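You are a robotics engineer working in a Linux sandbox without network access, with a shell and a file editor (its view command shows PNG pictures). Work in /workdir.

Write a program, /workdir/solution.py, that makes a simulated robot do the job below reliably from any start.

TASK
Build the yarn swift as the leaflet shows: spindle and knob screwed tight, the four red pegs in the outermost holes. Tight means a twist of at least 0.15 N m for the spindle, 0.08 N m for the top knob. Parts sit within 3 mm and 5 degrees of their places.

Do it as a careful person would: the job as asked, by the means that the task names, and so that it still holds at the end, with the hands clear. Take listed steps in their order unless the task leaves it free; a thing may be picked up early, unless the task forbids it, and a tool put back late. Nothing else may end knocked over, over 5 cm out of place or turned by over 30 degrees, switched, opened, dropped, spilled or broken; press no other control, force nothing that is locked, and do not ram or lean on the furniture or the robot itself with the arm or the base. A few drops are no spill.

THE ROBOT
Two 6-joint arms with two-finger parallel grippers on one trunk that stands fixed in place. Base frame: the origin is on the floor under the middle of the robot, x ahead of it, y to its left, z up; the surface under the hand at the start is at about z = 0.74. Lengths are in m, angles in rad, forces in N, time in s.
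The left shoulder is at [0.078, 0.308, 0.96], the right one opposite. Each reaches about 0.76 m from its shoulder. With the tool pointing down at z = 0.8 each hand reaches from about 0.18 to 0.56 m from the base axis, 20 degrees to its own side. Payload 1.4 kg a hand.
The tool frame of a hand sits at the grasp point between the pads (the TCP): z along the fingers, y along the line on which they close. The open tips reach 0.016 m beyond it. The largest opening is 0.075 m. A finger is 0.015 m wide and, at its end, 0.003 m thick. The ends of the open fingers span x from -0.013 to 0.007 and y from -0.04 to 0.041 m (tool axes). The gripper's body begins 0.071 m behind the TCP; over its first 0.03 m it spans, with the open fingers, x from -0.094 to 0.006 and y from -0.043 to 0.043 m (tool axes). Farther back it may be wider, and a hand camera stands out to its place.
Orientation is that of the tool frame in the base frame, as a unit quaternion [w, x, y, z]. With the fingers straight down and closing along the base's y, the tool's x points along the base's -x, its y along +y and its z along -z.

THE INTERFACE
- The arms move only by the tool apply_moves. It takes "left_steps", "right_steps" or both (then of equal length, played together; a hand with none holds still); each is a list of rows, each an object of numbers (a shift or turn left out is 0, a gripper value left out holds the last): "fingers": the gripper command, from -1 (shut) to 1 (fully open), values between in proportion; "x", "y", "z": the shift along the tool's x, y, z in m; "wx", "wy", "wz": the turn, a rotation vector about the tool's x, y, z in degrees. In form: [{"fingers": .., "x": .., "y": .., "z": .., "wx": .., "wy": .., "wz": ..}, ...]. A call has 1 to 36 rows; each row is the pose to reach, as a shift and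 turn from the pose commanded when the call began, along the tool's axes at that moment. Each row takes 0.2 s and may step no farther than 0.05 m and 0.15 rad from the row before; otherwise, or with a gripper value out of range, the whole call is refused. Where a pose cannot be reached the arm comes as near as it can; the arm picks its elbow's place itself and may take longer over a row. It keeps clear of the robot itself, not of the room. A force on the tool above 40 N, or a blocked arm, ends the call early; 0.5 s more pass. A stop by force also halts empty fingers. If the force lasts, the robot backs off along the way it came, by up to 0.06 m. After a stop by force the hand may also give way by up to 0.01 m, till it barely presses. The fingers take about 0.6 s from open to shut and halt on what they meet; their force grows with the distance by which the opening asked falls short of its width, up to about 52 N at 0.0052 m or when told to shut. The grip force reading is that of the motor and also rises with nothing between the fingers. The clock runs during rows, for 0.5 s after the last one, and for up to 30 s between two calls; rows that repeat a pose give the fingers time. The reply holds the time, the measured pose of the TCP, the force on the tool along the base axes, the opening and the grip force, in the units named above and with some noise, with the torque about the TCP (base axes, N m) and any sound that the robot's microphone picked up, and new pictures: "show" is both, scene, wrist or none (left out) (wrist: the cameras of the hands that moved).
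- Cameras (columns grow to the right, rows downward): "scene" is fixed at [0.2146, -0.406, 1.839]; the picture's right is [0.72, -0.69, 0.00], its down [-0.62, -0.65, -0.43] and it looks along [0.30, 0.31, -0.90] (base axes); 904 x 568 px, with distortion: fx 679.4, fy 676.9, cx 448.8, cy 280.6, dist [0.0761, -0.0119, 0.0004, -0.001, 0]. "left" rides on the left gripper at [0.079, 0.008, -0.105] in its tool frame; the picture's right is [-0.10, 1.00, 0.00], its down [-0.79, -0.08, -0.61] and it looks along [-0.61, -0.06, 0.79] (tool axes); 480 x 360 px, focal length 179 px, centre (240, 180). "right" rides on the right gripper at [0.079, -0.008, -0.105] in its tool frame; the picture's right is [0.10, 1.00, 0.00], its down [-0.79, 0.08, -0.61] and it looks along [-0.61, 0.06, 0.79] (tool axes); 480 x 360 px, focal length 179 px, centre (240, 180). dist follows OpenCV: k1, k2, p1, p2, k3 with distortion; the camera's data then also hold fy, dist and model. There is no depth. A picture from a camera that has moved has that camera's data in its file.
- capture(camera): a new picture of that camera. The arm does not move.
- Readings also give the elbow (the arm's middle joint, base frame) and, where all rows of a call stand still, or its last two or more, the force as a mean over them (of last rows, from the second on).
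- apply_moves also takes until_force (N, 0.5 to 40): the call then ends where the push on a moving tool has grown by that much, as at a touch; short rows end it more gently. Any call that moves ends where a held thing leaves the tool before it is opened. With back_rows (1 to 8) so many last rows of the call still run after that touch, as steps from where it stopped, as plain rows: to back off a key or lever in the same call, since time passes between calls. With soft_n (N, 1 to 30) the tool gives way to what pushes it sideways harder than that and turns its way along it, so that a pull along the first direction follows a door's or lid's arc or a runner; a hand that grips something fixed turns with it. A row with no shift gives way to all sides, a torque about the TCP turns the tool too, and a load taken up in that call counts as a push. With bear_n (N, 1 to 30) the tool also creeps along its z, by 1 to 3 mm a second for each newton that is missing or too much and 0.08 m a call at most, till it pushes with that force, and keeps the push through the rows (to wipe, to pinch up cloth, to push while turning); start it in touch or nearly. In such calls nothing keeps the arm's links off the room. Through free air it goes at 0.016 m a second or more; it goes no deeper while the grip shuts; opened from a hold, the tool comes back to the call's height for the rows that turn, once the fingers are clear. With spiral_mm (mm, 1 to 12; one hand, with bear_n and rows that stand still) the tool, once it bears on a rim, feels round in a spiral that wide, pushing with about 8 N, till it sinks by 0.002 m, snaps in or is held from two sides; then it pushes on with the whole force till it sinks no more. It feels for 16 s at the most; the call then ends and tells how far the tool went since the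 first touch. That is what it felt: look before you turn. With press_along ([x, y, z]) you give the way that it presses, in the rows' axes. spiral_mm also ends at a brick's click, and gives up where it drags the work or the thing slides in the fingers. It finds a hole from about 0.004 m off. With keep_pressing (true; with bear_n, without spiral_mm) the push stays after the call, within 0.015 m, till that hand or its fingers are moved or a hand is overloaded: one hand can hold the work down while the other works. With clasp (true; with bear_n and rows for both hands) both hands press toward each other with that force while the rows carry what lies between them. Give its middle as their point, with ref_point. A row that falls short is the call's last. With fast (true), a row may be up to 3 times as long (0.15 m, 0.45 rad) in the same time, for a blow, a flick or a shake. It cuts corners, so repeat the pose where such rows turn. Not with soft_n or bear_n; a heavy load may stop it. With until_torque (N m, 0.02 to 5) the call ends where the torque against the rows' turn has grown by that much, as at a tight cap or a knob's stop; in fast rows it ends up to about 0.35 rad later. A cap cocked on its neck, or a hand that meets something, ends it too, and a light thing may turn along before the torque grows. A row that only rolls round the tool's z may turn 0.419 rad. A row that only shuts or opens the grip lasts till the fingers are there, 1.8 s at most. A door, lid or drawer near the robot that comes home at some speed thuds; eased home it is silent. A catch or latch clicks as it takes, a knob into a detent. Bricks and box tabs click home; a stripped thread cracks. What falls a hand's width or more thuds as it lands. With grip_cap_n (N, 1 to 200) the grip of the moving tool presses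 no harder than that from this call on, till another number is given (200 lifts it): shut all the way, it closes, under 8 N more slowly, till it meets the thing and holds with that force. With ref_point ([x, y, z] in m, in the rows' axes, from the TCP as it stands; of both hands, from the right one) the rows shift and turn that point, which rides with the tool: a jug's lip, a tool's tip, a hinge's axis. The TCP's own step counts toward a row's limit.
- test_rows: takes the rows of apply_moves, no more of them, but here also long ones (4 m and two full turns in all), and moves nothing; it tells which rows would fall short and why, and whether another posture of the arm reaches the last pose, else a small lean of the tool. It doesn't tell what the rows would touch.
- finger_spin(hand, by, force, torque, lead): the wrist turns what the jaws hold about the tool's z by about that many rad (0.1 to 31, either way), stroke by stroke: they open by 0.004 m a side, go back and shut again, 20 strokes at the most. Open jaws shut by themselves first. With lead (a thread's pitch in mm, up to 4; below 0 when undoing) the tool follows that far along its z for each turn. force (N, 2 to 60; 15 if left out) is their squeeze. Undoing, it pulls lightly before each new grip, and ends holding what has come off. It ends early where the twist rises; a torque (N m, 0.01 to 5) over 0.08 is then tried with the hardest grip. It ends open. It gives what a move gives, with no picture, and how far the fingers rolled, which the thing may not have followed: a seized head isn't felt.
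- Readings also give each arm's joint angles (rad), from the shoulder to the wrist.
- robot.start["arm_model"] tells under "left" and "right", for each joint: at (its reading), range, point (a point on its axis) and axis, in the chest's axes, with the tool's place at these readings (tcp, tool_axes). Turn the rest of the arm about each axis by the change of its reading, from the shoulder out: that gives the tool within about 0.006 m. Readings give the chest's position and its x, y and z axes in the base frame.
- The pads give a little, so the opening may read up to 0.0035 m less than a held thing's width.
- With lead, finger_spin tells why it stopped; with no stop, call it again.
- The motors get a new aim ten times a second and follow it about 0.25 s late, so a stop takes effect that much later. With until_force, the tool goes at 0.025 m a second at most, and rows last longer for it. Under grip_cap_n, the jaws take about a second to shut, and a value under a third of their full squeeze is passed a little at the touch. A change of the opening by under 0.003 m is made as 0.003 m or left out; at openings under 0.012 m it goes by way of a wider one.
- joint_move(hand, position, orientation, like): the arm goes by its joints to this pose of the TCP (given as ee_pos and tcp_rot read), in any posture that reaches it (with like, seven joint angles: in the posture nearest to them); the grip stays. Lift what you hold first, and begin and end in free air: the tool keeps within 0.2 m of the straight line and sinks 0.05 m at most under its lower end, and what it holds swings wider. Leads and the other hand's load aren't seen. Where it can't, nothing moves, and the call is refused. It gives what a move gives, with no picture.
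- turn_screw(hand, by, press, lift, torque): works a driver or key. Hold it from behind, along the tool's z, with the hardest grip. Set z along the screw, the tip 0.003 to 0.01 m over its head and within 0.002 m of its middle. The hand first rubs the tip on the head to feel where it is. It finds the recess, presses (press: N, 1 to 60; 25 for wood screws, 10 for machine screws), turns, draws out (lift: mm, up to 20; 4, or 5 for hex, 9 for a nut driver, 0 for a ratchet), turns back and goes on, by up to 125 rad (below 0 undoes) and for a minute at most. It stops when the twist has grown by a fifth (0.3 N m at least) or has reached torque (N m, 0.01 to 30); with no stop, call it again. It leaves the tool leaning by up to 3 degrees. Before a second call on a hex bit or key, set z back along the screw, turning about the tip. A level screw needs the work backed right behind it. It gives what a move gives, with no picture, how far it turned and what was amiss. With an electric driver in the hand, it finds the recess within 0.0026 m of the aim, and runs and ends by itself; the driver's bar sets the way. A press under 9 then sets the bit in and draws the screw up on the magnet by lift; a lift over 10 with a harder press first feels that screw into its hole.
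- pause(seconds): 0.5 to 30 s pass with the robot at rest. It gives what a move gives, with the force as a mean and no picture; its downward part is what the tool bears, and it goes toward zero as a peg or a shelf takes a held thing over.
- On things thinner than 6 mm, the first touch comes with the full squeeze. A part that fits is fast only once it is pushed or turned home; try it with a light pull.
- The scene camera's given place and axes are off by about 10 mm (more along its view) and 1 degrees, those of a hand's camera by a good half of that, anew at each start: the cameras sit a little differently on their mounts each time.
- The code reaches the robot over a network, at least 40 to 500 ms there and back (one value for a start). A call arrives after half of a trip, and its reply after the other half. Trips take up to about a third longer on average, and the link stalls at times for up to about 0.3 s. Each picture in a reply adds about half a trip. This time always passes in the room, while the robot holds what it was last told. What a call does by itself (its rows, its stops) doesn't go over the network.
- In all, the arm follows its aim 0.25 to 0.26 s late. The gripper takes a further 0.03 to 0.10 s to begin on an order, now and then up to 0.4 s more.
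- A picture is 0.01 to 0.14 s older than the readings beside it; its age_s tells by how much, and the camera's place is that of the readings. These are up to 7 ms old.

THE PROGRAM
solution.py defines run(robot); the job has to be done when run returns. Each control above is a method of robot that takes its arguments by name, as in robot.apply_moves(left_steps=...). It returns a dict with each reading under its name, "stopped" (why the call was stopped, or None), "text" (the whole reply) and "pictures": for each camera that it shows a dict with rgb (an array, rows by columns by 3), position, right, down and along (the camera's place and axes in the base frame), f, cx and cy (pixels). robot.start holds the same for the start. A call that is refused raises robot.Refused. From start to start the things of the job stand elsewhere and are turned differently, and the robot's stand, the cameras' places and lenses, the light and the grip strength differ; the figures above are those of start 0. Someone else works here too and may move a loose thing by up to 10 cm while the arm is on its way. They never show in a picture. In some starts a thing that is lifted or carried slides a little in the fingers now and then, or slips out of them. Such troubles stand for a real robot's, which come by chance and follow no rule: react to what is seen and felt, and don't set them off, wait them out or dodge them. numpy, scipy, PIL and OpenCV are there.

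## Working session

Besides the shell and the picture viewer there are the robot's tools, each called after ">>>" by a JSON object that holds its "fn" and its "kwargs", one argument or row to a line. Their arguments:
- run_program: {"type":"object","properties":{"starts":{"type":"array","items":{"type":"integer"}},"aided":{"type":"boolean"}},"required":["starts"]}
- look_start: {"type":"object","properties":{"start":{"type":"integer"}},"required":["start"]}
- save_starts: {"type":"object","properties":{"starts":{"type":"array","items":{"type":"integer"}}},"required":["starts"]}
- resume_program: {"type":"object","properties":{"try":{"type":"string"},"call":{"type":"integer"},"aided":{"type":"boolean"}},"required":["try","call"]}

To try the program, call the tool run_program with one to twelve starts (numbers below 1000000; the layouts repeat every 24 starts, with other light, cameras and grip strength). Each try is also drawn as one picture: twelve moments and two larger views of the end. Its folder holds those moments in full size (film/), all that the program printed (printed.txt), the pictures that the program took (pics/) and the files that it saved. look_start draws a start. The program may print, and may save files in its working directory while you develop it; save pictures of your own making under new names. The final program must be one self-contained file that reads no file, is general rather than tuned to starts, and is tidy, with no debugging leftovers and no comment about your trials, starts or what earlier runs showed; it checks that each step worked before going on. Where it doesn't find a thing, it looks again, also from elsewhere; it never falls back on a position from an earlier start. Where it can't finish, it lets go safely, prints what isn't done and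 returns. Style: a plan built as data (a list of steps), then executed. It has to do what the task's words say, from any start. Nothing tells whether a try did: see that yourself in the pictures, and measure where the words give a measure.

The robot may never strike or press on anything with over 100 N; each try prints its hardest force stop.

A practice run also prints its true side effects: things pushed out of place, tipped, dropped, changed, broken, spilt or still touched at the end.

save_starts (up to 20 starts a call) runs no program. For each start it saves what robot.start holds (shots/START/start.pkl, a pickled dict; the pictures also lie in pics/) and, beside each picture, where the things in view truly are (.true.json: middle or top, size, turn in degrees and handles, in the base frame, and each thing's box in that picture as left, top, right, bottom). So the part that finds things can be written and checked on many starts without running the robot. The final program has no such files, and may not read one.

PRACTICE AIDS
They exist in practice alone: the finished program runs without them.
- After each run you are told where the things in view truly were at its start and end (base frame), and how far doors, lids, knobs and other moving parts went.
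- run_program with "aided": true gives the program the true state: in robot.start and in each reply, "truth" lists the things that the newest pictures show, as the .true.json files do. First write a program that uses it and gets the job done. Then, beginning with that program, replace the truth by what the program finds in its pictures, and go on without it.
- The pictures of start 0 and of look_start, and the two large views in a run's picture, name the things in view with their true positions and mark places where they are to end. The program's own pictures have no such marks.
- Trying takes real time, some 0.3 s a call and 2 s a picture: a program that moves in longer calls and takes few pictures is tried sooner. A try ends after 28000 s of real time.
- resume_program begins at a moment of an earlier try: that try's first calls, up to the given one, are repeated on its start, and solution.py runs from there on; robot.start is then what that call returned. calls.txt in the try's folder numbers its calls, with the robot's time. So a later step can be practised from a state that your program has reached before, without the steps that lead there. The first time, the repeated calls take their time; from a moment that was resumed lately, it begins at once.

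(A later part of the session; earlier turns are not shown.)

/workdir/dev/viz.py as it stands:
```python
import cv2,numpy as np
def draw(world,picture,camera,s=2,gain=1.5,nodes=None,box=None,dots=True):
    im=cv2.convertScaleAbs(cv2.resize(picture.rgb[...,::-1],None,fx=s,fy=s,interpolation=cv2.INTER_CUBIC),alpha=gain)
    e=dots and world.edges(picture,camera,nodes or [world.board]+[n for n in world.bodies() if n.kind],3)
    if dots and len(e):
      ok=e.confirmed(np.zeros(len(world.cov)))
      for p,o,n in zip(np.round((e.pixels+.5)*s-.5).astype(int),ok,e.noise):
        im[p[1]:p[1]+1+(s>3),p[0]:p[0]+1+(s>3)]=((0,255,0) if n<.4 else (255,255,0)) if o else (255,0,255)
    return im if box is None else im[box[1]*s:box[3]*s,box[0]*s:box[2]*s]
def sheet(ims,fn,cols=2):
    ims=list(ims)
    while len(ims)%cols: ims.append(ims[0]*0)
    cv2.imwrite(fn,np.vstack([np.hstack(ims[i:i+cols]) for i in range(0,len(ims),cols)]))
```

>>> {"fn": "run_program", "kwargs": {
  "starts": [112,113,114,115,116,117,118,119,120,121,122,123],
  "aided": true
}}

```text
start 112: the program ran to its end; ended at 1000 s after 434 calls; force stops 0; side effects: none; picture: runs/050_start112/film.png
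truly, at the start (base frame, m): studded foot middle [0.485, 0.1, 0.763], turned -90.0 degrees; cross foot middle [0.475, -0.235, 0.758], turned 0.0 degrees; wooden collar middle [0.58, -0.085, 0.768], turned 26.0 degrees; bearing ring middle [0.559, -0.149, 0.752], turned -157.0 degrees; lower arm middle [0.278, 0.1, 0.757], turned -90.0 degrees; upper arm middle [0.338, 0.1, 0.757], turned -90.0 degrees; brass washer middle [0.305, -0.17, 0.758], turned -90.0 degrees; skein peg middle [0.56, 0.425, 0.796], turned -90.0 degrees; skein peg middle [0.49, 0.425, 0.796], turned -90.0 degrees; skein peg middle [0.56, 0.37, 0.796], turned -90.0 degrees; skein peg middle [0.49, 0.37, 0.796], turned -90.0 degrees; spindle middle [0.56, 0.29, 0.788], turned -90.0 degrees; top knob middle [0.45, -0.155, 0.757], turned -90.0 degrees; tea towel middle [0.402, 0.601, 0.76], its own corners [[0.445, 0.588, 0.741], [0.481, 0.708, 0.742], [0.404, 0.688, 0.742], [0.287, 0.544, 0.741]], 24% lying open; work board middle [0.43, 0.1, 0.752], turned -90.0 degrees; swift leaflet middle [0.725, -0.228, 0.873], turned -91.0 degrees
truly, at the end (base frame, m): studded foot middle [0.408, 0.129, 0.764], turned -92.0 degrees; cross foot middle [0.408, 0.129, 0.758], turned -1.0 degrees; wooden collar middle [0.408, 0.129, 0.788], turned 54.0 degrees; lower arm middle [0.408, 0.129, 0.825], turned 89.0 degrees; upper arm middle [0.407, 0.129, 0.825], turned -1.0 degrees; skein peg middle [0.41, 0.319, 0.868], turned -100.0 degrees; skein peg middle [0.218, 0.131, 0.868], turned -150.0 degrees; skein peg middle [0.598, 0.126, 0.868], turned -121.0 degrees; skein peg middle [0.405, -0.06, 0.868], turned -141.0 degrees; top knob middle [0.408, 0.129, 0.848], turned -63.0 degrees; tea towel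 middle [0.402, 0.601, 0.76], its own corners [[0.445, 0.588, 0.741], [0.481, 0.708, 0.742], [0.404, 0.688, 0.742], [0.287, 0.544, 0.741]], 24% lying open; work board middle [0.43, 0.1, 0.752], turned -90.0 degrees
DONE
0@11/35s 1@25/62s 2@43/94s 3@128/337s 4@152/390s 5@172/440s 6@196/514s 7@213/569s 8@221/594s 9@236/629s 10@237/631s 11@257/682s 12@338/1037s 13@338/1037s 14@359/1091s 15@378/1140s 16@401/1198s 17@421/1252s 18@421/1252s 19@431/1266s

start 113: the program ran to its end; ended at 1151 s after 491 calls; force stops 0; side effects: none; picture: runs/050_start113/film.png
truly, at the start (base frame, m): studded foot middle [0.502, 0.059, 0.763], turned -90.0 degrees; cross foot middle [0.493, -0.276, 0.758], turned 0.0 degrees; wooden collar middle [0.566, -0.058, 0.768], turned 75.0 degrees; bearing ring middle [0.362, -0.378, 0.744], turned -81.0 degrees; lower arm middle [0.295, 0.059, 0.757], turned -90.0 degrees; upper arm middle [0.355, 0.059, 0.757], turned -90.0 degrees; brass washer middle [0.323, -0.211, 0.758], turned -90.0 degrees; skein peg middle [0.576, 0.384, 0.796], turned -90.0 degrees; skein peg middle [0.506, 0.384, 0.796], turned -90.0 degrees; skein peg middle [0.576, 0.329, 0.796], turned -90.0 degrees; skein peg middle [0.506, 0.329, 0.796], turned -90.0 degrees; spindle middle [0.576, 0.249, 0.788], turned -90.0 degrees; top knob middle [0.467, -0.196, 0.757], turned -90.0 degrees; tea towel middle [0.402, 0.551, 0.76], its own corners [[0.445, 0.538, 0.741], [0.481, 0.658, 0.742], [0.404, 0.638, 0.742], [0.287, 0.494, 0.741]], 24% lying open; work board middle [0.447, 0.059, 0.752], turned -90.0 degrees; swift leaflet middle [0.745, -0.29, 0.873], turned -90.0 degrees
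truly, at the end (base frame, m): studded foot middle [0.416, 0.115, 0.764], turned -102.0 degrees; cross foot middle [0.416, 0.115, 0.758], turned -11.0 degrees; wooden collar middle [0.416, 0.115, 0.788], turned 83.0 degrees; lower arm middle [0.416, 0.115, 0.825], turned 78.0 degrees; upper arm middle [0.416, 0.115, 0.825], turned -14.0 degrees; skein peg middle [0.455, 0.301, 0.868], turned -112.0 degrees; skein peg middle [0.231, 0.16, 0.868], turned -163.0 degrees; skein peg middle [0.601, 0.07, 0.868], turned -112.0 degrees; skein peg middle [0.378, -0.071, 0.868], turned -162.0 degrees; top knob middle [0.416, 0.115, 0.848], turned -59.0 degrees; tea towel middle [0.402, 0.551, 0.76], its own corners [[0.445, 0.538, 0.741], [0.481, 0.658, 0.742], [0.404, 0.638, 0.742], [0.287, 0.494, 0.741]], 24% lying open
DONE
0@11/34s 1@29/72s 2@53/120s 3@140/363s 4@163/411s 5@182/465s 6@221/610s 7@249/692s 8@257/719s 9@270/756s 10@272/764s 11@290/810s 12@373/1164s 13@381/1186s 14@403/1242s 15@421/1292s 16@442/1353s 17@461/1405s 18@478/1448s 19@488/1464s

start 114: the program ran to its end; ended at 1218 s after 453 calls; force stops 0; side effects: none; picture: runs/050_start114/film.png
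truly, at the start (base frame, m): studded foot middle [0.442, 0.006, 0.763], turned -90.0 degrees; cross foot middle [0.433, -0.329, 0.758], turned 0.0 degrees; wooden collar middle [0.51, -0.18, 0.768], turned 151.0 degrees; bearing ring middle [0.508, -0.259, 0.752], turned -90.0 degrees; lower arm middle [0.235, 0.005, 0.757], turned -90.0 degrees; upper arm middle [0.295, 0.005, 0.757], turned -90.0 degrees; brass washer middle [0.263, -0.265, 0.758], turned -90.0 degrees; skein peg middle [0.516, 0.331, 0.796], turned -90.0 degrees; skein peg middle [0.446, 0.331, 0.796], turned -90.0 degrees; skein peg middle [0.516, 0.276, 0.796], turned -90.0 degrees; skein peg middle [0.446, 0.276, 0.796], turned -90.0 degrees; spindle middle [0.516, 0.196, 0.788], turned -90.0 degrees; top knob middle [0.408, -0.249, 0.757], turned -90.0 degrees; tea towel middle [0.352, 0.501, 0.76], its own corners [[0.395, 0.488, 0.741], [0.431, 0.608, 0.742], [0.354, 0.588, 0.742], [0.237, 0.444, 0.741]], 24% lying open; work board middle [0.387, 0.005, 0.752], turned -90.0 degrees; swift leaflet middle [0.69, -0.333, 0.873], turned -88.0 degrees
truly, at the end (base frame, m): studded foot middle [0.399, 0.125, 0.764], turned -93.0 degrees; cross foot middle [0.399, 0.125, 0.758], turned -2.0 degrees; wooden collar middle [0.399, 0.125, 0.788], turned 169.0 degrees; lower arm middle [0.399, 0.125, 0.825], turned -92.0 degrees; upper arm middle [0.399, 0.126, 0.825], turned -2.0 degrees; skein peg middle [0.405, 0.315, 0.868], turned -93.0 degrees; skein peg middle [0.209, 0.131, 0.868], turned -140.0 degrees; skein peg middle [0.589, 0.119, 0.868], turned -111.0 degrees; skein peg middle [0.393, -0.065, 0.868], turned -132.0 degrees; top knob middle [0.399, 0.125, 0.848], turned -55.0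 degrees; tea towel middle [0.352, 0.501, 0.76], its own corners [[0.395, 0.488, 0.741], [0.431, 0.608, 0.742], [0.354, 0.588, 0.742], [0.237, 0.444, 0.741]], 24% lying open; orange t-shirt middle [0.646, 0.508, 0.773], its own corners (two of the hem, then the upper outer ends) [[0.689, 0.493, 0.741], [0.635, 0.488, 0.741], [0.547, 0.489, 0.741], [0.691, 0.56, 0.741]], the middle of its top edge [0.616, 0.51, 0.797], 19% lying open
DONE
0@10/34s 1@29/79s 2@50/125s 3@137/400s 4@158/465s 5@174/511s 6@193/571s 7@224/674s 8@232/698s 9@247/748s 10@252/780s 11@271/832s 12@352/1212s 13@360/1237s 14@377/1287s 15@394/1347s 16@411/1397s 17@431/1459s 18@440/1484s 19@450/1500s

start 115: the program ran to its end; ended at 1170 s after 499 calls; force stops 0; side effects: none; picture: runs/050_start115/film.png
truly, at the start (base frame, m): studded foot middle [0.441, 0.157, 0.763], turned -91.0 degrees; cross foot middle [0.428, -0.178, 0.758], turned -1.0 degrees; wooden collar middle [0.514, 0.003, 0.768], turned -105.0 degrees; bearing ring middle [0.51, -0.117, 0.752], turned 178.0 degrees; lower arm middle [0.234, 0.159, 0.757], turned -91.0 degrees; upper arm middle [0.294, 0.158, 0.757], turned -91.0 degrees; brass washer middle [0.258, -0.111, 0.758], turned -91.0 degrees; skein peg middle [0.519, 0.481, 0.796], turned -91.0 degrees; skein peg middle [0.449, 0.482, 0.796], turned -91.0 degrees; skein peg middle [0.518, 0.426, 0.796], turned -91.0 degrees; skein peg middle [0.448, 0.427, 0.796], turned -91.0 degrees; spindle middle [0.518, 0.346, 0.788], turned -91.0 degrees; top knob middle [0.404, -0.098, 0.757], turned -91.0 degrees; work board middle [0.386, 0.157, 0.752], turned -91.0 degrees
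truly, at the end (base frame, m): studded foot middle [0.4, 0.118, 0.764], turned -92.0 degrees; cross foot middle [0.4, 0.117, 0.758], turned -1.0 degrees; wooden collar middle [0.401, 0.117, 0.788], turned -97.0 degrees; lower arm middle [0.4, 0.117, 0.825], turned -91.0 degrees; upper arm middle [0.4, 0.117, 0.825], turned -1.0 degrees; skein peg middle [0.404, 0.308, 0.868], turned -111.0 degrees; skein peg middle [0.21, 0.119, 0.868], turned -159.0 degrees; skein peg middle [0.591, 0.115, 0.868], turned -130.0 degrees; skein peg middle [0.397, -0.073, 0.868], turned -160.0 degrees; top knob middle [0.4, 0.118, 0.848], turned -49.0 degrees; tea towel middle [0.352, 0.651, 0.76], its own corners [[0.395, 0.638, 0.741], [0.431, 0.758, 0.742], [0.354, 0.738, 0.742], [0.237, 0.594, 0.741]], 24% lying open; work board middle [0.386, 0.158, 0.752], turned -91.0 degrees
DONE
0@11/38s 1@27/74s 2@62/154s 3@151/402s 4@187/546s 5@209/598s 6@226/638s 7@259/758s 8@268/785s 9@281/810s 10@282/812s 11@316/921s 12@396/1247s 13@412/1303s 14@430/1353s 15@448/1405s 16@467/1449s 17@486/1496s 18@486/1496s 19@496/1510s

start 116: the program ran to its end; ended at 1115 s after 454 calls; force stops 0; side effects: none; picture: runs/050_start116/film.png
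truly, at the start (base frame, m): studded foot middle [0.491, -0.036, 0.763], turned -91.0 degrees; cross foot middle [0.473, -0.37, 0.758], turned -1.0 degrees; wooden collar middle [0.577, -0.219, 0.768], turned -84.0 degrees; bearing ring middle [0.477, -0.464, 0.744], turned 49.0 degrees; lower arm middle [0.285, -0.03, 0.757], turned -91.0 degrees; upper arm middle [0.345, -0.032, 0.757], turned -91.0 degrees; brass washer middle [0.305, -0.301, 0.758], turned -91.0 degrees; skein peg middle [0.575, 0.287, 0.796], turned -91.0 degrees; skein peg middle [0.505, 0.289, 0.796], turned -91.0 degrees; skein peg middle [0.573, 0.232, 0.796], turned -91.0 degrees; skein peg middle [0.503, 0.234, 0.796], turned -91.0 degrees; spindle middle [0.571, 0.152, 0.788], turned -91.0 degrees; top knob middle [0.45, -0.29, 0.757], turned -91.0 degrees; tea towel middle [0.402, 0.451, 0.76], its own corners [[0.445, 0.438, 0.741], [0.481, 0.558, 0.742], [0.404, 0.538, 0.742], [0.287, 0.394, 0.741]], 24% lying open; work board middle [0.436, -0.034, 0.752], turned -91.0 degrees
truly, at the end (base frame, m): studded foot middle [0.393, 0.088, 0.764], turned -102.0 degrees; cross foot middle [0.393, 0.088, 0.758], turned -11.0 degrees; wooden collar middle [0.393, 0.088, 0.788], turned -64.0 degrees; lower arm middle [0.393, 0.089, 0.825], turned -100.0 degrees; upper arm middle [0.393, 0.089, 0.825], turned 169.0 degrees; skein peg middle [0.425, 0.277, 0.868], turned -100.0 degrees; skein peg middle [0.579, 0.051, 0.868], turned -111.0 degrees; skein peg middle [0.362, -0.099, 0.868], turned -139.0 degrees; top knob middle [0.393, 0.088, 0.848], turned -56.0 degrees; tea towel middle [0.402, 0.451, 0.76], its own corners [[0.445, 0.438, 0.741], [0.481, 0.558, 0.742], [0.404, 0.538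, 0.742], [0.287, 0.394, 0.741]], 24% lying open
DONE
0@10/33s 1@25/65s 2@44/104s 3@136/355s 4@160/411s 5@175/448s 6@194/504s 7@219/607s 8@227/630s 9@240/666s 10@241/669s 11@259/722s 12@339/1091s 13@350/1123s 14@371/1171s 15@391/1222s 16@412/1281s 17@432/1335s 18@441/1364s 19@451/1382s

start 117: the program ran to its end; ended at 299 s after 110 calls; force stops 0; side effects: none; picture: runs/050_start117/film.png
truly, at the start (base frame, m): studded foot middle [0.537, 0.166, 0.763], turned -92.0 degrees; cross foot middle [0.517, -0.169, 0.758], turned -2.0 degrees; wooden collar middle [0.621, 0.019, 0.768], turned -23.0 degrees; bearing ring middle [0.419, -0.268, 0.744], turned 15.0 degrees; lower arm middle [0.33, 0.172, 0.757], turned -92.0 degrees; upper arm middle [0.39, 0.17, 0.757], turned -92.0 degrees; brass washer middle [0.349, -0.098, 0.758], turned -92.0 degrees; skein peg middle [0.622, 0.488, 0.796], turned -92.0 degrees; skein peg middle [0.552, 0.491, 0.796], turned -92.0 degrees; skein peg middle [0.62, 0.434, 0.796], turned -92.0 degrees; skein peg middle [0.55, 0.436, 0.796], turned -92.0 degrees; spindle middle [0.618, 0.354, 0.788], turned -92.0 degrees; top knob middle [0.494, -0.088, 0.757], turned -92.0 degrees; tea towel middle [0.452, 0.651, 0.76], its own corners [[0.495, 0.638, 0.741], [0.531, 0.758, 0.742], [0.454, 0.738, 0.742], [0.337, 0.594, 0.741]], 24% lying open; work board middle [0.482, 0.168, 0.752], turned -92.0 degrees
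truly, at the end (base frame, m): studded foot middle [0.537, 0.166, 0.763], turned -92.0 degrees; cross foot middle [0.537, 0.166, 0.758], turned 179.0 degrees; wooden collar middle [0.621, 0.019, 0.768], turned -23.0 degrees; bearing ring middle [0.419, -0.268, 0.744], turned 15.0 degrees; lower arm middle [0.33, 0.172, 0.757], turned -92.0 degrees; upper arm middle [0.39, 0.17, 0.757], turned -92.0 degrees; brass washer middle [0.349, -0.098, 0.758], turned -92.0 degrees; skein peg middle [0.622, 0.488, 0.796], turned -92.0 degrees; skein peg middle [0.552, 0.491, 0.796], turned -92.0 degrees; skein peg middle [0.62, 0.433, 0.796], turned -92.0 degrees; skein peg middle [0.55, 0.436, 0.796], turned -92.0 degrees; spindle middle [0.524, 0.17, 0.808], turned -113.0 degrees; top knob middle [0.494, -0.088, 0.757], turned -92.0 degrees; tea towel middle [0.452, 0.651, 0.76], its own corners [[0.495, 0.638, 0.741], [0.531, 0.758, 0.742], [0.454, 0.738, 0.742], [0.337, 0.594, 0.741]], 24% lying open; work board middle [0.482, 0.168, 0.752], turned -92.0 degrees
!! 1 @25 the cross foot does not sit right in fit>bring>place [([461, 80, 758], 89.0, 0)]
!! 3 @98 the spindle is not where it was in screw>reach>sight [([524, 170, 808], -113.0, 0)]
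!! 3 @102 no hand has room to turn in screw>longest_stroke [([524, 170, 808], -113.0, 0)]
!! 3 @105 no hand has room to turn in screw>longest_stroke [([524, 170, 808], -113.0, 0)]
!! 3 @107 no hand has room to turn in screw>longest_stroke [([524, 170, 808], -113.0, 0)]
GAVE UP at screw the spindle tight
LEFT
0@10/34s 1@43/107s 2@95/272s 3@107/289s

start 118: the program ran to its end; ended at 1188 s after 480 calls; force stops 0; side effects: none; picture: runs/050_start118/film.png
truly, at the start (base frame, m): studded foot middle [0.487, 0.058, 0.763], turned -91.0 degrees; cross foot middle [0.471, -0.277, 0.758], turned -1.0 degrees; wooden collar middle [0.576, -0.129, 0.768], turned -58.0 degrees; bearing ring middle [0.535, -0.366, 0.744], turned -29.0 degrees; lower arm middle [0.28, 0.062, 0.757], turned -91.0 degrees; upper arm middle [0.34, 0.061, 0.757], turned -91.0 degrees; brass washer middle [0.302, -0.209, 0.758], turned -91.0 degrees; skein peg middle [0.568, 0.382, 0.796], turned -91.0 degrees; skein peg middle [0.498, 0.383, 0.796], turned -91.0 degrees; skein peg middle [0.567, 0.327, 0.796], turned -91.0 degrees; skein peg middle [0.497, 0.328, 0.796], turned -91.0 degrees; spindle middle [0.565, 0.247, 0.788], turned -91.0 degrees; top knob middle [0.447, -0.196, 0.757], turned -91.0 degrees; tea towel middle [0.402, 0.551, 0.76], its own corners [[0.445, 0.538, 0.741], [0.481, 0.658, 0.742], [0.404, 0.638, 0.742], [0.287, 0.494, 0.741]], 24% lying open; work board middle [0.432, 0.059, 0.752], turned -91.0 degrees
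truly, at the end (base frame, m): studded foot middle [0.412, 0.123, 0.764], turned -91.0 degrees; cross foot middle [0.412, 0.123, 0.758], turned 0.0 degrees; wooden collar middle [0.412, 0.124, 0.788], turned -38.0 degrees; lower arm middle [0.412, 0.123, 0.825], turned 89.0 degrees; upper arm middle [0.412, 0.123, 0.825], turned -1.0 degrees; skein peg middle [0.414, 0.314, 0.868], turned -101.0 degrees; skein peg middle [0.222, 0.125, 0.868], turned -151.0 degrees; skein peg middle [0.602, 0.121, 0.868], turned -110.0 degrees; skein peg middle [0.409, -0.066, 0.868], turned -141.0 degrees; top knob middle [0.412, 0.123, 0.848], turned -56.0 degrees; tea towel middle [0.402, 0.551, 0.76], its own corners [[0.445, 0.538, 0.741], [0.481, 0.658, 0.742], [0.404, 0.638, 0.742], [0.287, 0.494, 0.741]], 24% lying open
DONE
0@15/48s 1@31/81s 2@64/156s 3@156/408s 4@187/494s 5@204/543s 6@226/612s 7@248/683s 8@256/706s 9@273/765s 10@278/792s 11@298/853s 12@378/1221s 13@387/1245s 14@408/1296s 15@428/1352s 16@448/1407s 17@467/1453s 18@467/1453s 19@477/1466s

start 119: the program ran to its end; ended at 1149 s after 497 calls; force stops 0; side effects: none; picture: runs/050_start119/film.png
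truly, at the start (base frame, m): studded foot middle [0.485, 0.05, 0.763], turned -90.0 degrees; cross foot middle [0.451, -0.286, 0.758], turned 3.0 degrees; wooden collar middle [0.585, -0.207, 0.768], turned -170.0 degrees; bearing ring middle [0.502, -0.365, 0.744], turned -145.0 degrees; lower arm middle [0.278, 0.05, 0.757], turned -90.0 degrees; upper arm middle [0.338, 0.05, 0.757], turned -90.0 degrees; brass washer middle [0.305, -0.22, 0.758], turned -90.0 degrees; skein peg middle [0.56, 0.375, 0.796], turned -90.0 degrees; skein peg middle [0.49, 0.375, 0.796], turned -90.0 degrees; skein peg middle [0.56, 0.32, 0.796], turned -90.0 degrees; skein peg middle [0.49, 0.32, 0.796], turned -90.0 degrees; spindle middle [0.56, 0.24, 0.788], turned -90.0 degrees; top knob middle [0.45, -0.205, 0.757], turned -90.0 degrees; tea towel middle [0.402, 0.551, 0.76], its own corners [[0.445, 0.538, 0.741], [0.481, 0.658, 0.742], [0.404, 0.638, 0.742], [0.287, 0.494, 0.741]], 24% lying open; work board middle [0.43, 0.05, 0.752], turned -90.0 degrees; swift leaflet middle [0.74, -0.241, 0.873], turned -87.0 degrees
truly, at the end (base frame, m): studded foot middle [0.418, 0.128, 0.764], turned -88.0 degrees; cross foot middle [0.417, 0.128, 0.758], turned 3.0 degrees; wooden collar middle [0.418, 0.128, 0.788], turned -138.0 degrees; lower arm middle [0.417, 0.128, 0.825], turned -89.0 degrees; upper arm middle [0.417, 0.128, 0.825], turned 2.0 degrees; brass washer middle [0.417, 0.128, 0.836], turned -75.0 degrees; skein peg middle [0.415, 0.318, 0.868], turned -100.0 degrees; skein peg middle [0.227, 0.12, 0.868], turned -148.0 degrees; skein peg middle [0.607, 0.136, 0.868], turned -107.0 degrees; skein peg middle [0.42, -0.062, 0.868], turned -139.0 degrees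; top knob middle [0.418, 0.128, 0.848], turned -49.0 degrees; tea towel middle [0.402, 0.551, 0.76], its own corners [[0.445, 0.538, 0.741], [0.481, 0.658, 0.742], [0.404, 0.638, 0.742], [0.287, 0.494, 0.741]], 24% lying open
DONE
0@10/32s 1@40/105s 2@70/174s 3@161/411s 4@183/458s 5@200/504s 6@218/558s 7@237/617s 8@245/636s 9@259/668s 10@264/702s 11@286/767s 12@366/1120s 13@382/1157s 14@405/1215s 15@423/1262s 16@445/1318s 17@466/1373s 18@484/1418s 19@494/1433s

start 120: the program ran to its end; ended at 1063 s after 233 calls; force stops 0; side effects: none; picture: runs/050_start120/film.png
truly, at the start (base frame, m): studded foot middle [0.495, -0.001, 0.763], turned -89.0 degrees; cross foot middle [0.493, -0.336, 0.758], turned 1.0 degrees; wooden collar middle [0.575, -0.199, 0.768], turned -89.0 degrees; bearing ring middle [0.549, -0.259, 0.752], turned 30.0 degrees; lower arm middle [0.288, -0.006, 0.757], turned -89.0 degrees; upper arm middle [0.348, -0.005, 0.757], turned -89.0 degrees; brass washer middle [0.322, -0.276, 0.758], turned -89.0 degrees; skein peg middle [0.562, 0.326, 0.796], turned -89.0 degrees; skein peg middle [0.492, 0.324, 0.796], turned -89.0 degrees; skein peg middle [0.563, 0.271, 0.796], turned -89.0 degrees; skein peg middle [0.493, 0.269, 0.796], turned -89.0 degrees; spindle middle [0.565, 0.191, 0.788], turned -89.0 degrees; top knob middle [0.466, -0.257, 0.757], turned -89.0 degrees; tea towel middle [0.402, 0.501, 0.76], its own corners [[0.445, 0.488, 0.741], [0.481, 0.608, 0.742], [0.404, 0.588, 0.742], [0.287, 0.444, 0.741]], 24% lying open; work board middle [0.44, -0.003, 0.752], turned -89.0 degrees; swift leaflet middle [0.745, -0.34, 0.873], turned -90.0 degrees
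truly, at the end (base frame, m): studded foot middle [0.495, -0.001, 0.763], turned -89.0 degrees; cross foot middle [0.493, -0.336, 0.758], turned 1.0 degrees; wooden collar middle [0.575, -0.199, 0.768], turned -89.0 degrees; bearing ring middle [0.549, -0.259, 0.752], turned 30.0 degrees; lower arm middle [0.288, -0.006, 0.757], turned -89.0 degrees; upper arm middle [0.348, -0.005, 0.757], turned -89.0 degrees; brass washer middle [0.322, -0.276, 0.758], turned -89.0 degrees; skein peg middle [0.562, 0.326, 0.796], turned -89.0 degrees; skein peg middle [0.492, 0.324, 0.796], turned -89.0 degrees; skein peg middle [0.563, 0.271, 0.796], turned -89.0 degrees; skein peg middle [0.493, 0.269, 0.796], turned -89.0 degrees; spindle middle [0.565, 0.191, 0.788], turned -89.0 degrees; top knob middle [0.466, -0.257, 0.757], turned -89.0 degrees; tea towel middle [0.402, 0.501, 0.76], its own corners [[0.445, 0.488, 0.741], [0.481, 0.608, 0.742], [0.404, 0.588, 0.742], [0.287, 0.444, 0.741]], 24% lying open
!! 0 @53 not found: lower arm in survey>find [([495, -1, 763], -89.0, 0)]
!! 0 @109 not found: lower arm in recover>find [([495, -1, 763], -89.0, 0)]
!! 0 @169 not found: lower arm in recover>find [([495, -1, 763], -89.0, 0)]
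!! 0 @229 not found: lower arm in recover>find [([495, -1, 763], -89.0, 0)]
GAVE UP at find the parts
LEFT
0@229/789s

start 121: the program ran to its end; ended at 1061 s after 448 calls; force stops 0; side effects: none; picture: runs/050_start121/film.png
truly, at the start (base frame, m): studded foot middle [0.485, 0.0, 0.763], turned -90.0 degrees; cross foot middle [0.512, -0.352, 0.758], turned -178.0 degrees; wooden collar middle [0.556, -0.158, 0.768], turned -5.0 degrees; bearing ring middle [0.365, -0.437, 0.744], turned -1.0 degrees; lower arm middle [0.278, 0.0, 0.757], turned -90.0 degrees; upper arm middle [0.338, 0.0, 0.757], turned -90.0 degrees; brass washer middle [0.305, -0.27, 0.758], turned -90.0 degrees; skein peg middle [0.56, 0.325, 0.796], turned -90.0 degrees; skein peg middle [0.49, 0.325, 0.796], turned -90.0 degrees; skein peg middle [0.56, 0.27, 0.796], turned -90.0 degrees; skein peg middle [0.49, 0.27, 0.796], turned -90.0 degrees; spindle middle [0.56, 0.19, 0.788], turned -90.0 degrees; top knob middle [0.45, -0.255, 0.757], turned -90.0 degrees; tea towel middle [0.402, 0.501, 0.76], its own corners [[0.445, 0.488, 0.741], [0.481, 0.608, 0.742], [0.404, 0.588, 0.742], [0.287, 0.444, 0.741]], 24% lying open; work board middle [0.43, 0.0, 0.752], turned -90.0 degrees
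truly, at the end (base frame, m): studded foot middle [0.425, 0.116, 0.764], turned -91.0 degrees; cross foot middle [0.425, 0.117, 0.758], turned 179.0 degrees; wooden collar middle [0.425, 0.116, 0.788], turned 14.0 degrees; lower arm middle [0.425, 0.117, 0.825], turned -90.0 degrees; upper arm middle [0.425, 0.116, 0.825], turned -179.0 degrees; skein peg middle [0.424, 0.307, 0.868], turned -90.0 degrees; skein peg middle [0.235, 0.118, 0.868], turned -139.0 degrees; skein peg middle [0.615, 0.118, 0.868], turned -69.0 degrees; skein peg middle [0.426, -0.073, 0.868], turned -139.0 degrees; top knob middle [0.425, 0.116, 0.848], turned -62.0 degrees; tea towel middle [0.402, 0.501, 0.76], its own corners [[0.445, 0.488, 0.741], [0.481, 0.608, 0.742], [0.404, 0.588, 0.742], [0.287, 0.444, 0.741]], 24% lying open
DONE
0@10/28s 1@29/73s 2@49/111s 3@138/365s 4@162/412s 5@178/449s 6@195/494s 7@213/559s 8@222/597s 9@236/637s 10@238/643s 11@265/733s 12@350/1120s 13@359/1147s 14@379/1194s 15@396/1239s 16@418/1304s 17@435/1353s 18@435/1353s 19@445/1369s

start 122: the program ran to its end; ended at 1147 s after 452 calls; force stops 0; side effects: none; picture: runs/050_start122/film.png
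truly, at the start (base frame, m): studded foot middle [0.485, 0.05, 0.763], turned -90.0 degrees; cross foot middle [0.475, -0.285, 0.758], turned 0.0 degrees; wooden collar middle [0.588, -0.089, 0.768], turned 11.0 degrees; bearing ring middle [0.453, -0.37, 0.744], turned -128.0 degrees; lower arm middle [0.278, 0.05, 0.757], turned -90.0 degrees; upper arm middle [0.338, 0.05, 0.757], turned -90.0 degrees; brass washer middle [0.305, -0.22, 0.758], turned -90.0 degrees; skein peg middle [0.56, 0.375, 0.796], turned -90.0 degrees; skein peg middle [0.49, 0.375, 0.796], turned -90.0 degrees; skein peg middle [0.56, 0.32, 0.796], turned -90.0 degrees; skein peg middle [0.49, 0.32, 0.796], turned -90.0 degrees; spindle middle [0.56, 0.24, 0.788], turned -90.0 degrees; top knob middle [0.45, -0.205, 0.757], turned -90.0 degrees; tea towel middle [0.402, 0.551, 0.76], its own corners [[0.445, 0.538, 0.741], [0.481, 0.658, 0.742], [0.404, 0.638, 0.742], [0.287, 0.494, 0.741]], 24% lying open; work board middle [0.43, 0.05, 0.752], turned -90.0 degrees
truly, at the end (base frame, m): studded foot middle [0.406, 0.119, 0.764], turned -92.0 degrees; cross foot middle [0.406, 0.118, 0.758], turned -2.0 degrees; wooden collar middle [0.407, 0.119, 0.788], turned 28.0 degrees; lower arm middle [0.407, 0.119, 0.825], turned 90.0 degrees; upper arm middle [0.407, 0.118, 0.825], turned 0.0 degrees; skein peg middle [0.408, 0.309, 0.868], turned -100.0 degrees; skein peg middle [0.216, 0.12, 0.868], turned -151.0 degrees; skein peg middle [0.597, 0.117, 0.868], turned -110.0 degrees; skein peg middle [0.405, -0.071, 0.868], turned -141.0 degrees; top knob middle [0.406, 0.119, 0.848], turned -50.0 degrees; tea towel middle [0.402, 0.551, 0.76], its own corners [[0.445, 0.538, 0.741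], [0.481, 0.658, 0.742], [0.404, 0.638, 0.742], [0.287, 0.494, 0.741]], 24% lying open
!! 4 @132 the collar is not where it was in fit>bring>take>reach>sight [([512, -126, 768], 11.0, 0)]
!! 9 @237 the washer is not where it was in fit>bring>place>seated>sight [([404, 89, 839], -60.0, 14)]
DONE
0@11/33s 1@26/66s 2@45/104s 3@130/361s 4@158/422s 5@180/486s 6@198/551s 7@216/614s 8@224/639s 9@243/685s 10@247/709s 11@266/768s 12@345/1125s 13@353/1146s 14@373/1196s 15@395/1261s 16@414/1316s 17@439/1394s 18@439/1394s 19@449/1410s

start 123: the program ran to its end; ended at 1079 s after 463 calls; force stops 0; side effects: none; picture: runs/050_start123/film.png
truly, at the start (base frame, m): studded foot middle [0.435, 0.05, 0.763], turned -90.0 degrees; cross foot middle [0.425, -0.285, 0.758], turned 0.0 degrees; wooden collar middle [0.537, -0.084, 0.768], turned 22.0 degrees; bearing ring middle [0.526, -0.217, 0.752], turned -130.0 degrees; lower arm middle [0.228, 0.05, 0.757], turned -90.0 degrees; upper arm middle [0.288, 0.05, 0.757], turned -90.0 degrees; brass washer middle [0.255, -0.22, 0.758], turned -90.0 degrees; skein peg middle [0.51, 0.375, 0.796], turned -90.0 degrees; skein peg middle [0.44, 0.375, 0.796], turned -90.0 degrees; skein peg middle [0.51, 0.32, 0.796], turned -90.0 degrees; skein peg middle [0.44, 0.32, 0.796], turned -90.0 degrees; spindle middle [0.51, 0.24, 0.788], turned -90.0 degrees; top knob middle [0.4, -0.205, 0.757], turned -90.0 degrees; tea towel middle [0.352, 0.551, 0.76], its own corners [[0.395, 0.538, 0.741], [0.431, 0.658, 0.742], [0.354, 0.638, 0.742], [0.237, 0.494, 0.741]], 24% lying open
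truly, at the end (base frame, m): studded foot middle [0.396, 0.116, 0.764], turned -92.0 degrees; cross foot middle [0.396, 0.115, 0.758], turned -1.0 degrees; wooden collar middle [0.397, 0.115, 0.788], turned 41.0 degrees; lower arm middle [0.396, 0.116, 0.825], turned -90.0 degrees; upper arm middle [0.396, 0.115, 0.825], turned 1.0 degrees; skein peg middle [0.396, 0.306, 0.868], turned -101.0 degrees; skein peg middle [0.206, 0.114, 0.868], turned -150.0 degrees; skein peg middle [0.586, 0.117, 0.868], turned -98.0 degrees; skein peg middle [0.396, -0.074, 0.868], turned -140.0 degrees; top knob middle [0.396, 0.116, 0.848], turned -53.0 degrees; tea towel middle [0.352, 0.551, 0.76], its own corners [[0.395, 0.538, 0.741], [0.431, 0.658, 0.742], [0.354, 0.638, 0.742], [0.237, 0.494, 0.741]], 24% lying open; orange t-shirt middle [0.646, 0.558, 0.773], its own corners (two of the hem, then the upper outer ends) [[0.689, 0.543, 0.741], [0.635, 0.538, 0.741], [0.547, 0.539, 0.741], [0.691, 0.61, 0.741]], the middle of its top edge [0.616, 0.56, 0.797], 19% lying open
DONE
0@11/38s 1@30/79s 2@57/130s 3@144/372s 4@167/420s 5@189/480s 6@210/551s 7@228/610s 8@237/630s 9@254/668s 10@259/699s 11@282/762s 12@362/1108s 13@370/1129s 14@386/1168s 15@408/1222s 16@430/1284s 17@450/1341s 18@450/1341s 19@460/1358s
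```

```bash
cd /workdir; awk '/^== 1 /{p=1} /^== 4 /{p=0} p' runs/050_start117/trace.txt | cut -c1-260 | head -90; echo; head -40 runs/050_start120/trace.txt | cut -c1-400
```

```text
== 1 lay the cross foot into the studded foot @10 t=34
  carry right 2.11 [-20.0, -90.0];   look[12] 0.90 cross foot 156 0.94
   look[13] 0.87 cross foot 163 0.94
   look[14] 0.91 cross foot 155 0.94
   look[17] 0.92 cross foot 135 1.00 err[-1, 0, 0]t0/0
   look[18] 0.97 cross foot 134 0.93 err[-1, 2, 0]t1/1
   look[19] 0.94 cross foot 134 0.96 err[0, 1, 0]t1/0
   look[20] 0.96 cross foot 134 0.97 err[0, 2, 0]t1/0
  D;   look[22] 0.96 cross foot 134 0.94 err[0, 2, 0]t1/0
  0.3(-1.1,0.9);   look[25] 0.97 cross foot 165 0.96
  left [-2.3, 1.3, 0.1, 5.1, 1.6, 6.6] 165 0.96;!! 1 @25 the cross foot does not sit right in fit>bring>place [([461, 80, 758], 89.0, 0)]

== 1 lay the cross foot into the studded foot @25 t=69
  carry left 1.9 False;  STRAYED cross foot;   look[30] 0.98 cross foot 133 0.98
   look[31] 0.96 cross foot 153 0.96
  STRAYED cross foot;   look[32] 0.98 cross foot 162 0.98
   look[34] 0.96 cross foot 143 0.95 err[0, 1, -1]t0/0
   look[35] 0.89 studded foot 210 1.00 cross foot 97 0.95 err[1, 1, -1]t0/0
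   look[36] 0.91 studded foot 246 1.00 cross foot 94 0.98 err[1, 1, -1]t0/0
  D;  17.1(0.4,-0.5);  D;  7.6(0.8,-0.0);  D;   look[40] 0.90 studded foot 282 0.96 cross foot 89 0.91 err[1, 1, 0]t1/1
  0.6(0.3,0.2);   look[43] 0.90 studded foot 372 0.96 cross foot 97 0.92
  left [0.2, 0.2, -1.4, -2.3, -5.9, 1.0] 97 0.92;
   truth [([536, 166, 758], 179.0, 0)] foot [([537, 166, 763], -92.0, 0)] studd [0, 0, 0] cross [1, 0, 0]

== 2 set the spindle on the stud @43 t=107
  carry left 1.84 False;   look[44] 0.92 spindle 167 0.75
   look[45] 0.89 spindle 183 0.79
   look[46] 0.89 spindle 205 0.74
   look[50] 0.87 spindle 174 0.62 err[3, 1, 0]t1/1
   look[51] 0.89 studded foot 288 0.96 spindle 173 0.63 err[1, 0, 0]t1/0
   look[52] 0.85 studded foot 274 0.92 spindle 169 0.56 err[2, 0, 0]t1/0
  G11.7;  G10.6;   look[55] 0.87 studded foot 291 0.93 spindle 157 0.62 err[3, 0, 0]t0/2
  gauged [2.8, 8.2, 11.4, 10.4, -39.4, 0.2];   look[57] 0.88 studded foot 277 0.96 spindle 158 0.58 err[2, -1, 0]t2/1
   look[58] 0.87 studded foot 277 0.95 spindle 157 0.55 err[3, -1, 0]t3/0
   look[59] 0.87 studded foot 275 0.96 spindle 158 0.58 err[3, 0, -1]t3/0
  D;  10.7(0.6,-0.7);  D;   look[62] 0.87 studded foot 300 0.95 spindle 158 0.58 err[3, -1, 0]t2/1
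  11.3(2.6,-0.7);  P;  11.4(2.2,-0.5);  P;  11.3(-0.9,-0.5);  R;   look[66] 0.88 studded foot 279 0.97 spindle 158 0.59 err[3, -1, 0]t2/0
  11.4(0.9,0.1);  P;  10.4(-1.0,-0.0);  P;  10.4(1.0,0.3);  R;   look[70] 0.89 studded foot 137 0.89 spindle 61 0.51 err[6, -1, 1]t2/1
   look[71] 0.88 studded foot 274 0.98 spindle 158 0.60 err[4, -1, 0]t2/0
  witness [-0.3, 1.1, 11.3, 5.9, -7.4, 0.0];  11.3(0.2,1.2);  P;  10.1(-1.6,0.8);  P;  10.2(0.2,-0.7);  R;   look[75] 0.87 studded foot 275 0.97 spindle 159 0.58 err[4, -1, 0]t2/1
  11.3(-0.7,0.5);  P;  10.5(-1.2,1.5);  P;  10.3(0.1,-1.4);  R;   look[79] 0.87 studded foot 275 0.98 spindle 159 0.57 err[4, -1, 0]t2/1
  11.3(0.2,0.6);  P;  10.5(0.5,-1.1);  P;  10.2(-0.7,-0.8);  R;   look[83] 0.86 studded foot 277 0.95 spindle 159 0.60 err[4, -1, 0]t1/1
  11.2(1.8,1.0);  P;  10.5(1.0,-1.2);  P;  10.4(-0.4,0.7);  R;  STRAYED studded foot STRAYED collar;   look[87] 0.88 studded foot 140 0.89 spindle 63 0.54 err[5, -1, 0]t2/1
   look[88] 0.83 studded foot 277 0.92 spindle 158 0.56 err[4, -4, 0]t2/2
  witness [1.1, 2.4, 11.3, 11.7, -38.3, 0.2];  11.3(1.9,1.8);  P;  10.7(-1.4,-0.6);  P;  10.1(-4.7,2.5);  R;   look[92] 0.88 studded foot 277 0.98 spindle 158 0.57 err[3, -3, -1]t5/1
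  2.1(-5.8,1.4);   look[95] 0.81 studded foot 427 0.71 spindle 189 0.37
  left [0.1, 0.9, 0.8, 42.6, -40.8, 0.9] 189 0.37;
   truth [([524, 170, 808], -113.0, 0)] foot [([537, 166, 763], -92.0, 0)] studd [-1, -2, 0] spind [12, -5, 1]

== 3 screw the spindle tight @95 t=272
   look[97] 0.80 spindle 155 0.30
   look[98] 0.76 spindle 175 0.21
!! 3 @98 the spindle is not where it was in screw>reach>sight [([524, 170, 808], -113.0, 0)]

== 3 screw the spindle tight @98 t=280
   look[102] 0.96
  found spindle studded foot [51.4, 0.2, 7.5];!! 3 @102 no hand has room to turn in screw>longest_stroke [([524, 170, 808], -113.0, 0)]

== 3 screw the spindle tight @102 t=285
!! 3 @105 no hand has room to turn in screw>longest_stroke [([524, 170, 808], -113.0, 0)]

== 3 screw the spindle tight @105 t=287
!! 3 @107 no hand has room to turn in screw>longest_stroke [([524, 170, 808], -113.0, 0)]

   truth [([524, 170, 808], -113.0, 0)] foot [([537, 166, 763], -92.0, 0)] studd [-1, -1, 0] spind [8, -3, -11]
GAVE UP at screw the spindle tight
LEFT
0@10/34s 1@43/107s 2@95/272s 3@107/289s


== 0 find the parts @0 t=0
  register 116 0.9;  register 71 0.9;   look[3] 0.73
  found studded foot board [52.5, -6.6, 0.0];  found cross foot board [-158.4, -100.6, 0.0];  found upper arm board [-93.2, -6.0, 0.0];  found collar board [128.2, -204.0, 0.0];  found ring board [101.6, -263.2, 0.0];  found washer board [-125.0, -270.0, 9.0];  found knob board [18.0, -259.9, 0.0];  found spindle board [130.0, 190.0, 0.0];  found peg 3 board [130.0, 270.0, 0.0];   look[4] 0.86
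   look[5] 0.81
  register 61 0.87;   look[8] 0.84
  found peg 1 board [60.0, 270.0, 0.0];  found peg 2 board [60.0, 325.0, 0.0];  found peg 4 board [130.0, 325.0, 0.0];   look[9] 0.89
   look[10] 0.85
   look[12] 0.90
   look[13] 0.85
   look[14] 0.84
   look[16] 0.90
   look[18] 0.86
   look[19] 0.81
   look[20] 0.89
   look[22] 0.83
   look[23] 0.88
   look[25] 0.82
   look[26] 0.74
   look[27] 0.81
   look[28] 0.76
   look[30] 0.85
   look[32] 0.83
  STRAYED cross foot;   look[33] 0.85
  STRAYED cross foot;   look[34] 0.87
  STRAYED cross foot;   look[36] 0.93
   look[37] 0.93
   look[39] 0.80
   look[40] 0.90
   look[41] 0.88
   look[42] 0.86
   look[44] 0.83
   look[46] 0.99
   look[47] 0.85
   look[48] 0.90
   look[50] 0.92
   look[51] 0.83
   look[53] 0.90
!! 0 @53 not found: lower arm in survey>find [([495, -1, 763], -89.0, 0)]
```

```bash
cd /workdir; python3 dev/show.py 050_start120 3 -s 2; cp tmp/w.png tmp/w1.png; cat dev/zoom.py; python3 dev/zoom.py spindle 45 4 050_start117:46 050_start117:50 050_start117:55 050_start117:62 050_start117:70 050_start117:95
```

```text
3 {}
"""zoom.py part half scale run:n ... : crops round a part, raw above and with the model below"""
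import sys,glob; sys.path.insert(0,'/workdir/dev')
from harness import *
from swift import *
from viz import *
name,h,s=sys.argv[1],int(sys.argv[2]),int(sys.argv[3]);A=[];B=[]
for a in sys.argv[4:]:
    run,n=a.split(':');d=glob.glob(f'/workdir/runs/{run}*')[0]
    W,pic,cam,focus=load(f'{d}/obs/{int(n):04d}.pkl');seen=W.observe(pic,cam,focus)
    k=next(k for k in W.nodes if k.name==name);c=pic.project(apply(inv(cam.world())@k.world(),k.shape.cloud.mean(0))).astype(int)
    c=np.clip(c,h,pic.size-h);box=[c[0]-h,c[1]-h,c[0]+h,c[1]+h];print(a,W.of(seen,k).count,round(W.of(seen,k).share,2))
    A.append(draw(W,pic,cam,s,2.0,nodes=[W.table],box=box,dots=False).copy());B.append(draw(W,pic,cam,s,2.0,nodes=[k],box=box,dots=True).copy())
sheet(A+B,'/workdir/tmp/w.png',len(A))
050_start117:46 205 0.74
050_start117:50 177 0.61
050_start117:55 157 0.62
050_start117:62 158 0.58
050_start117:70 61 0.51
050_start117:95 188 0.36
```

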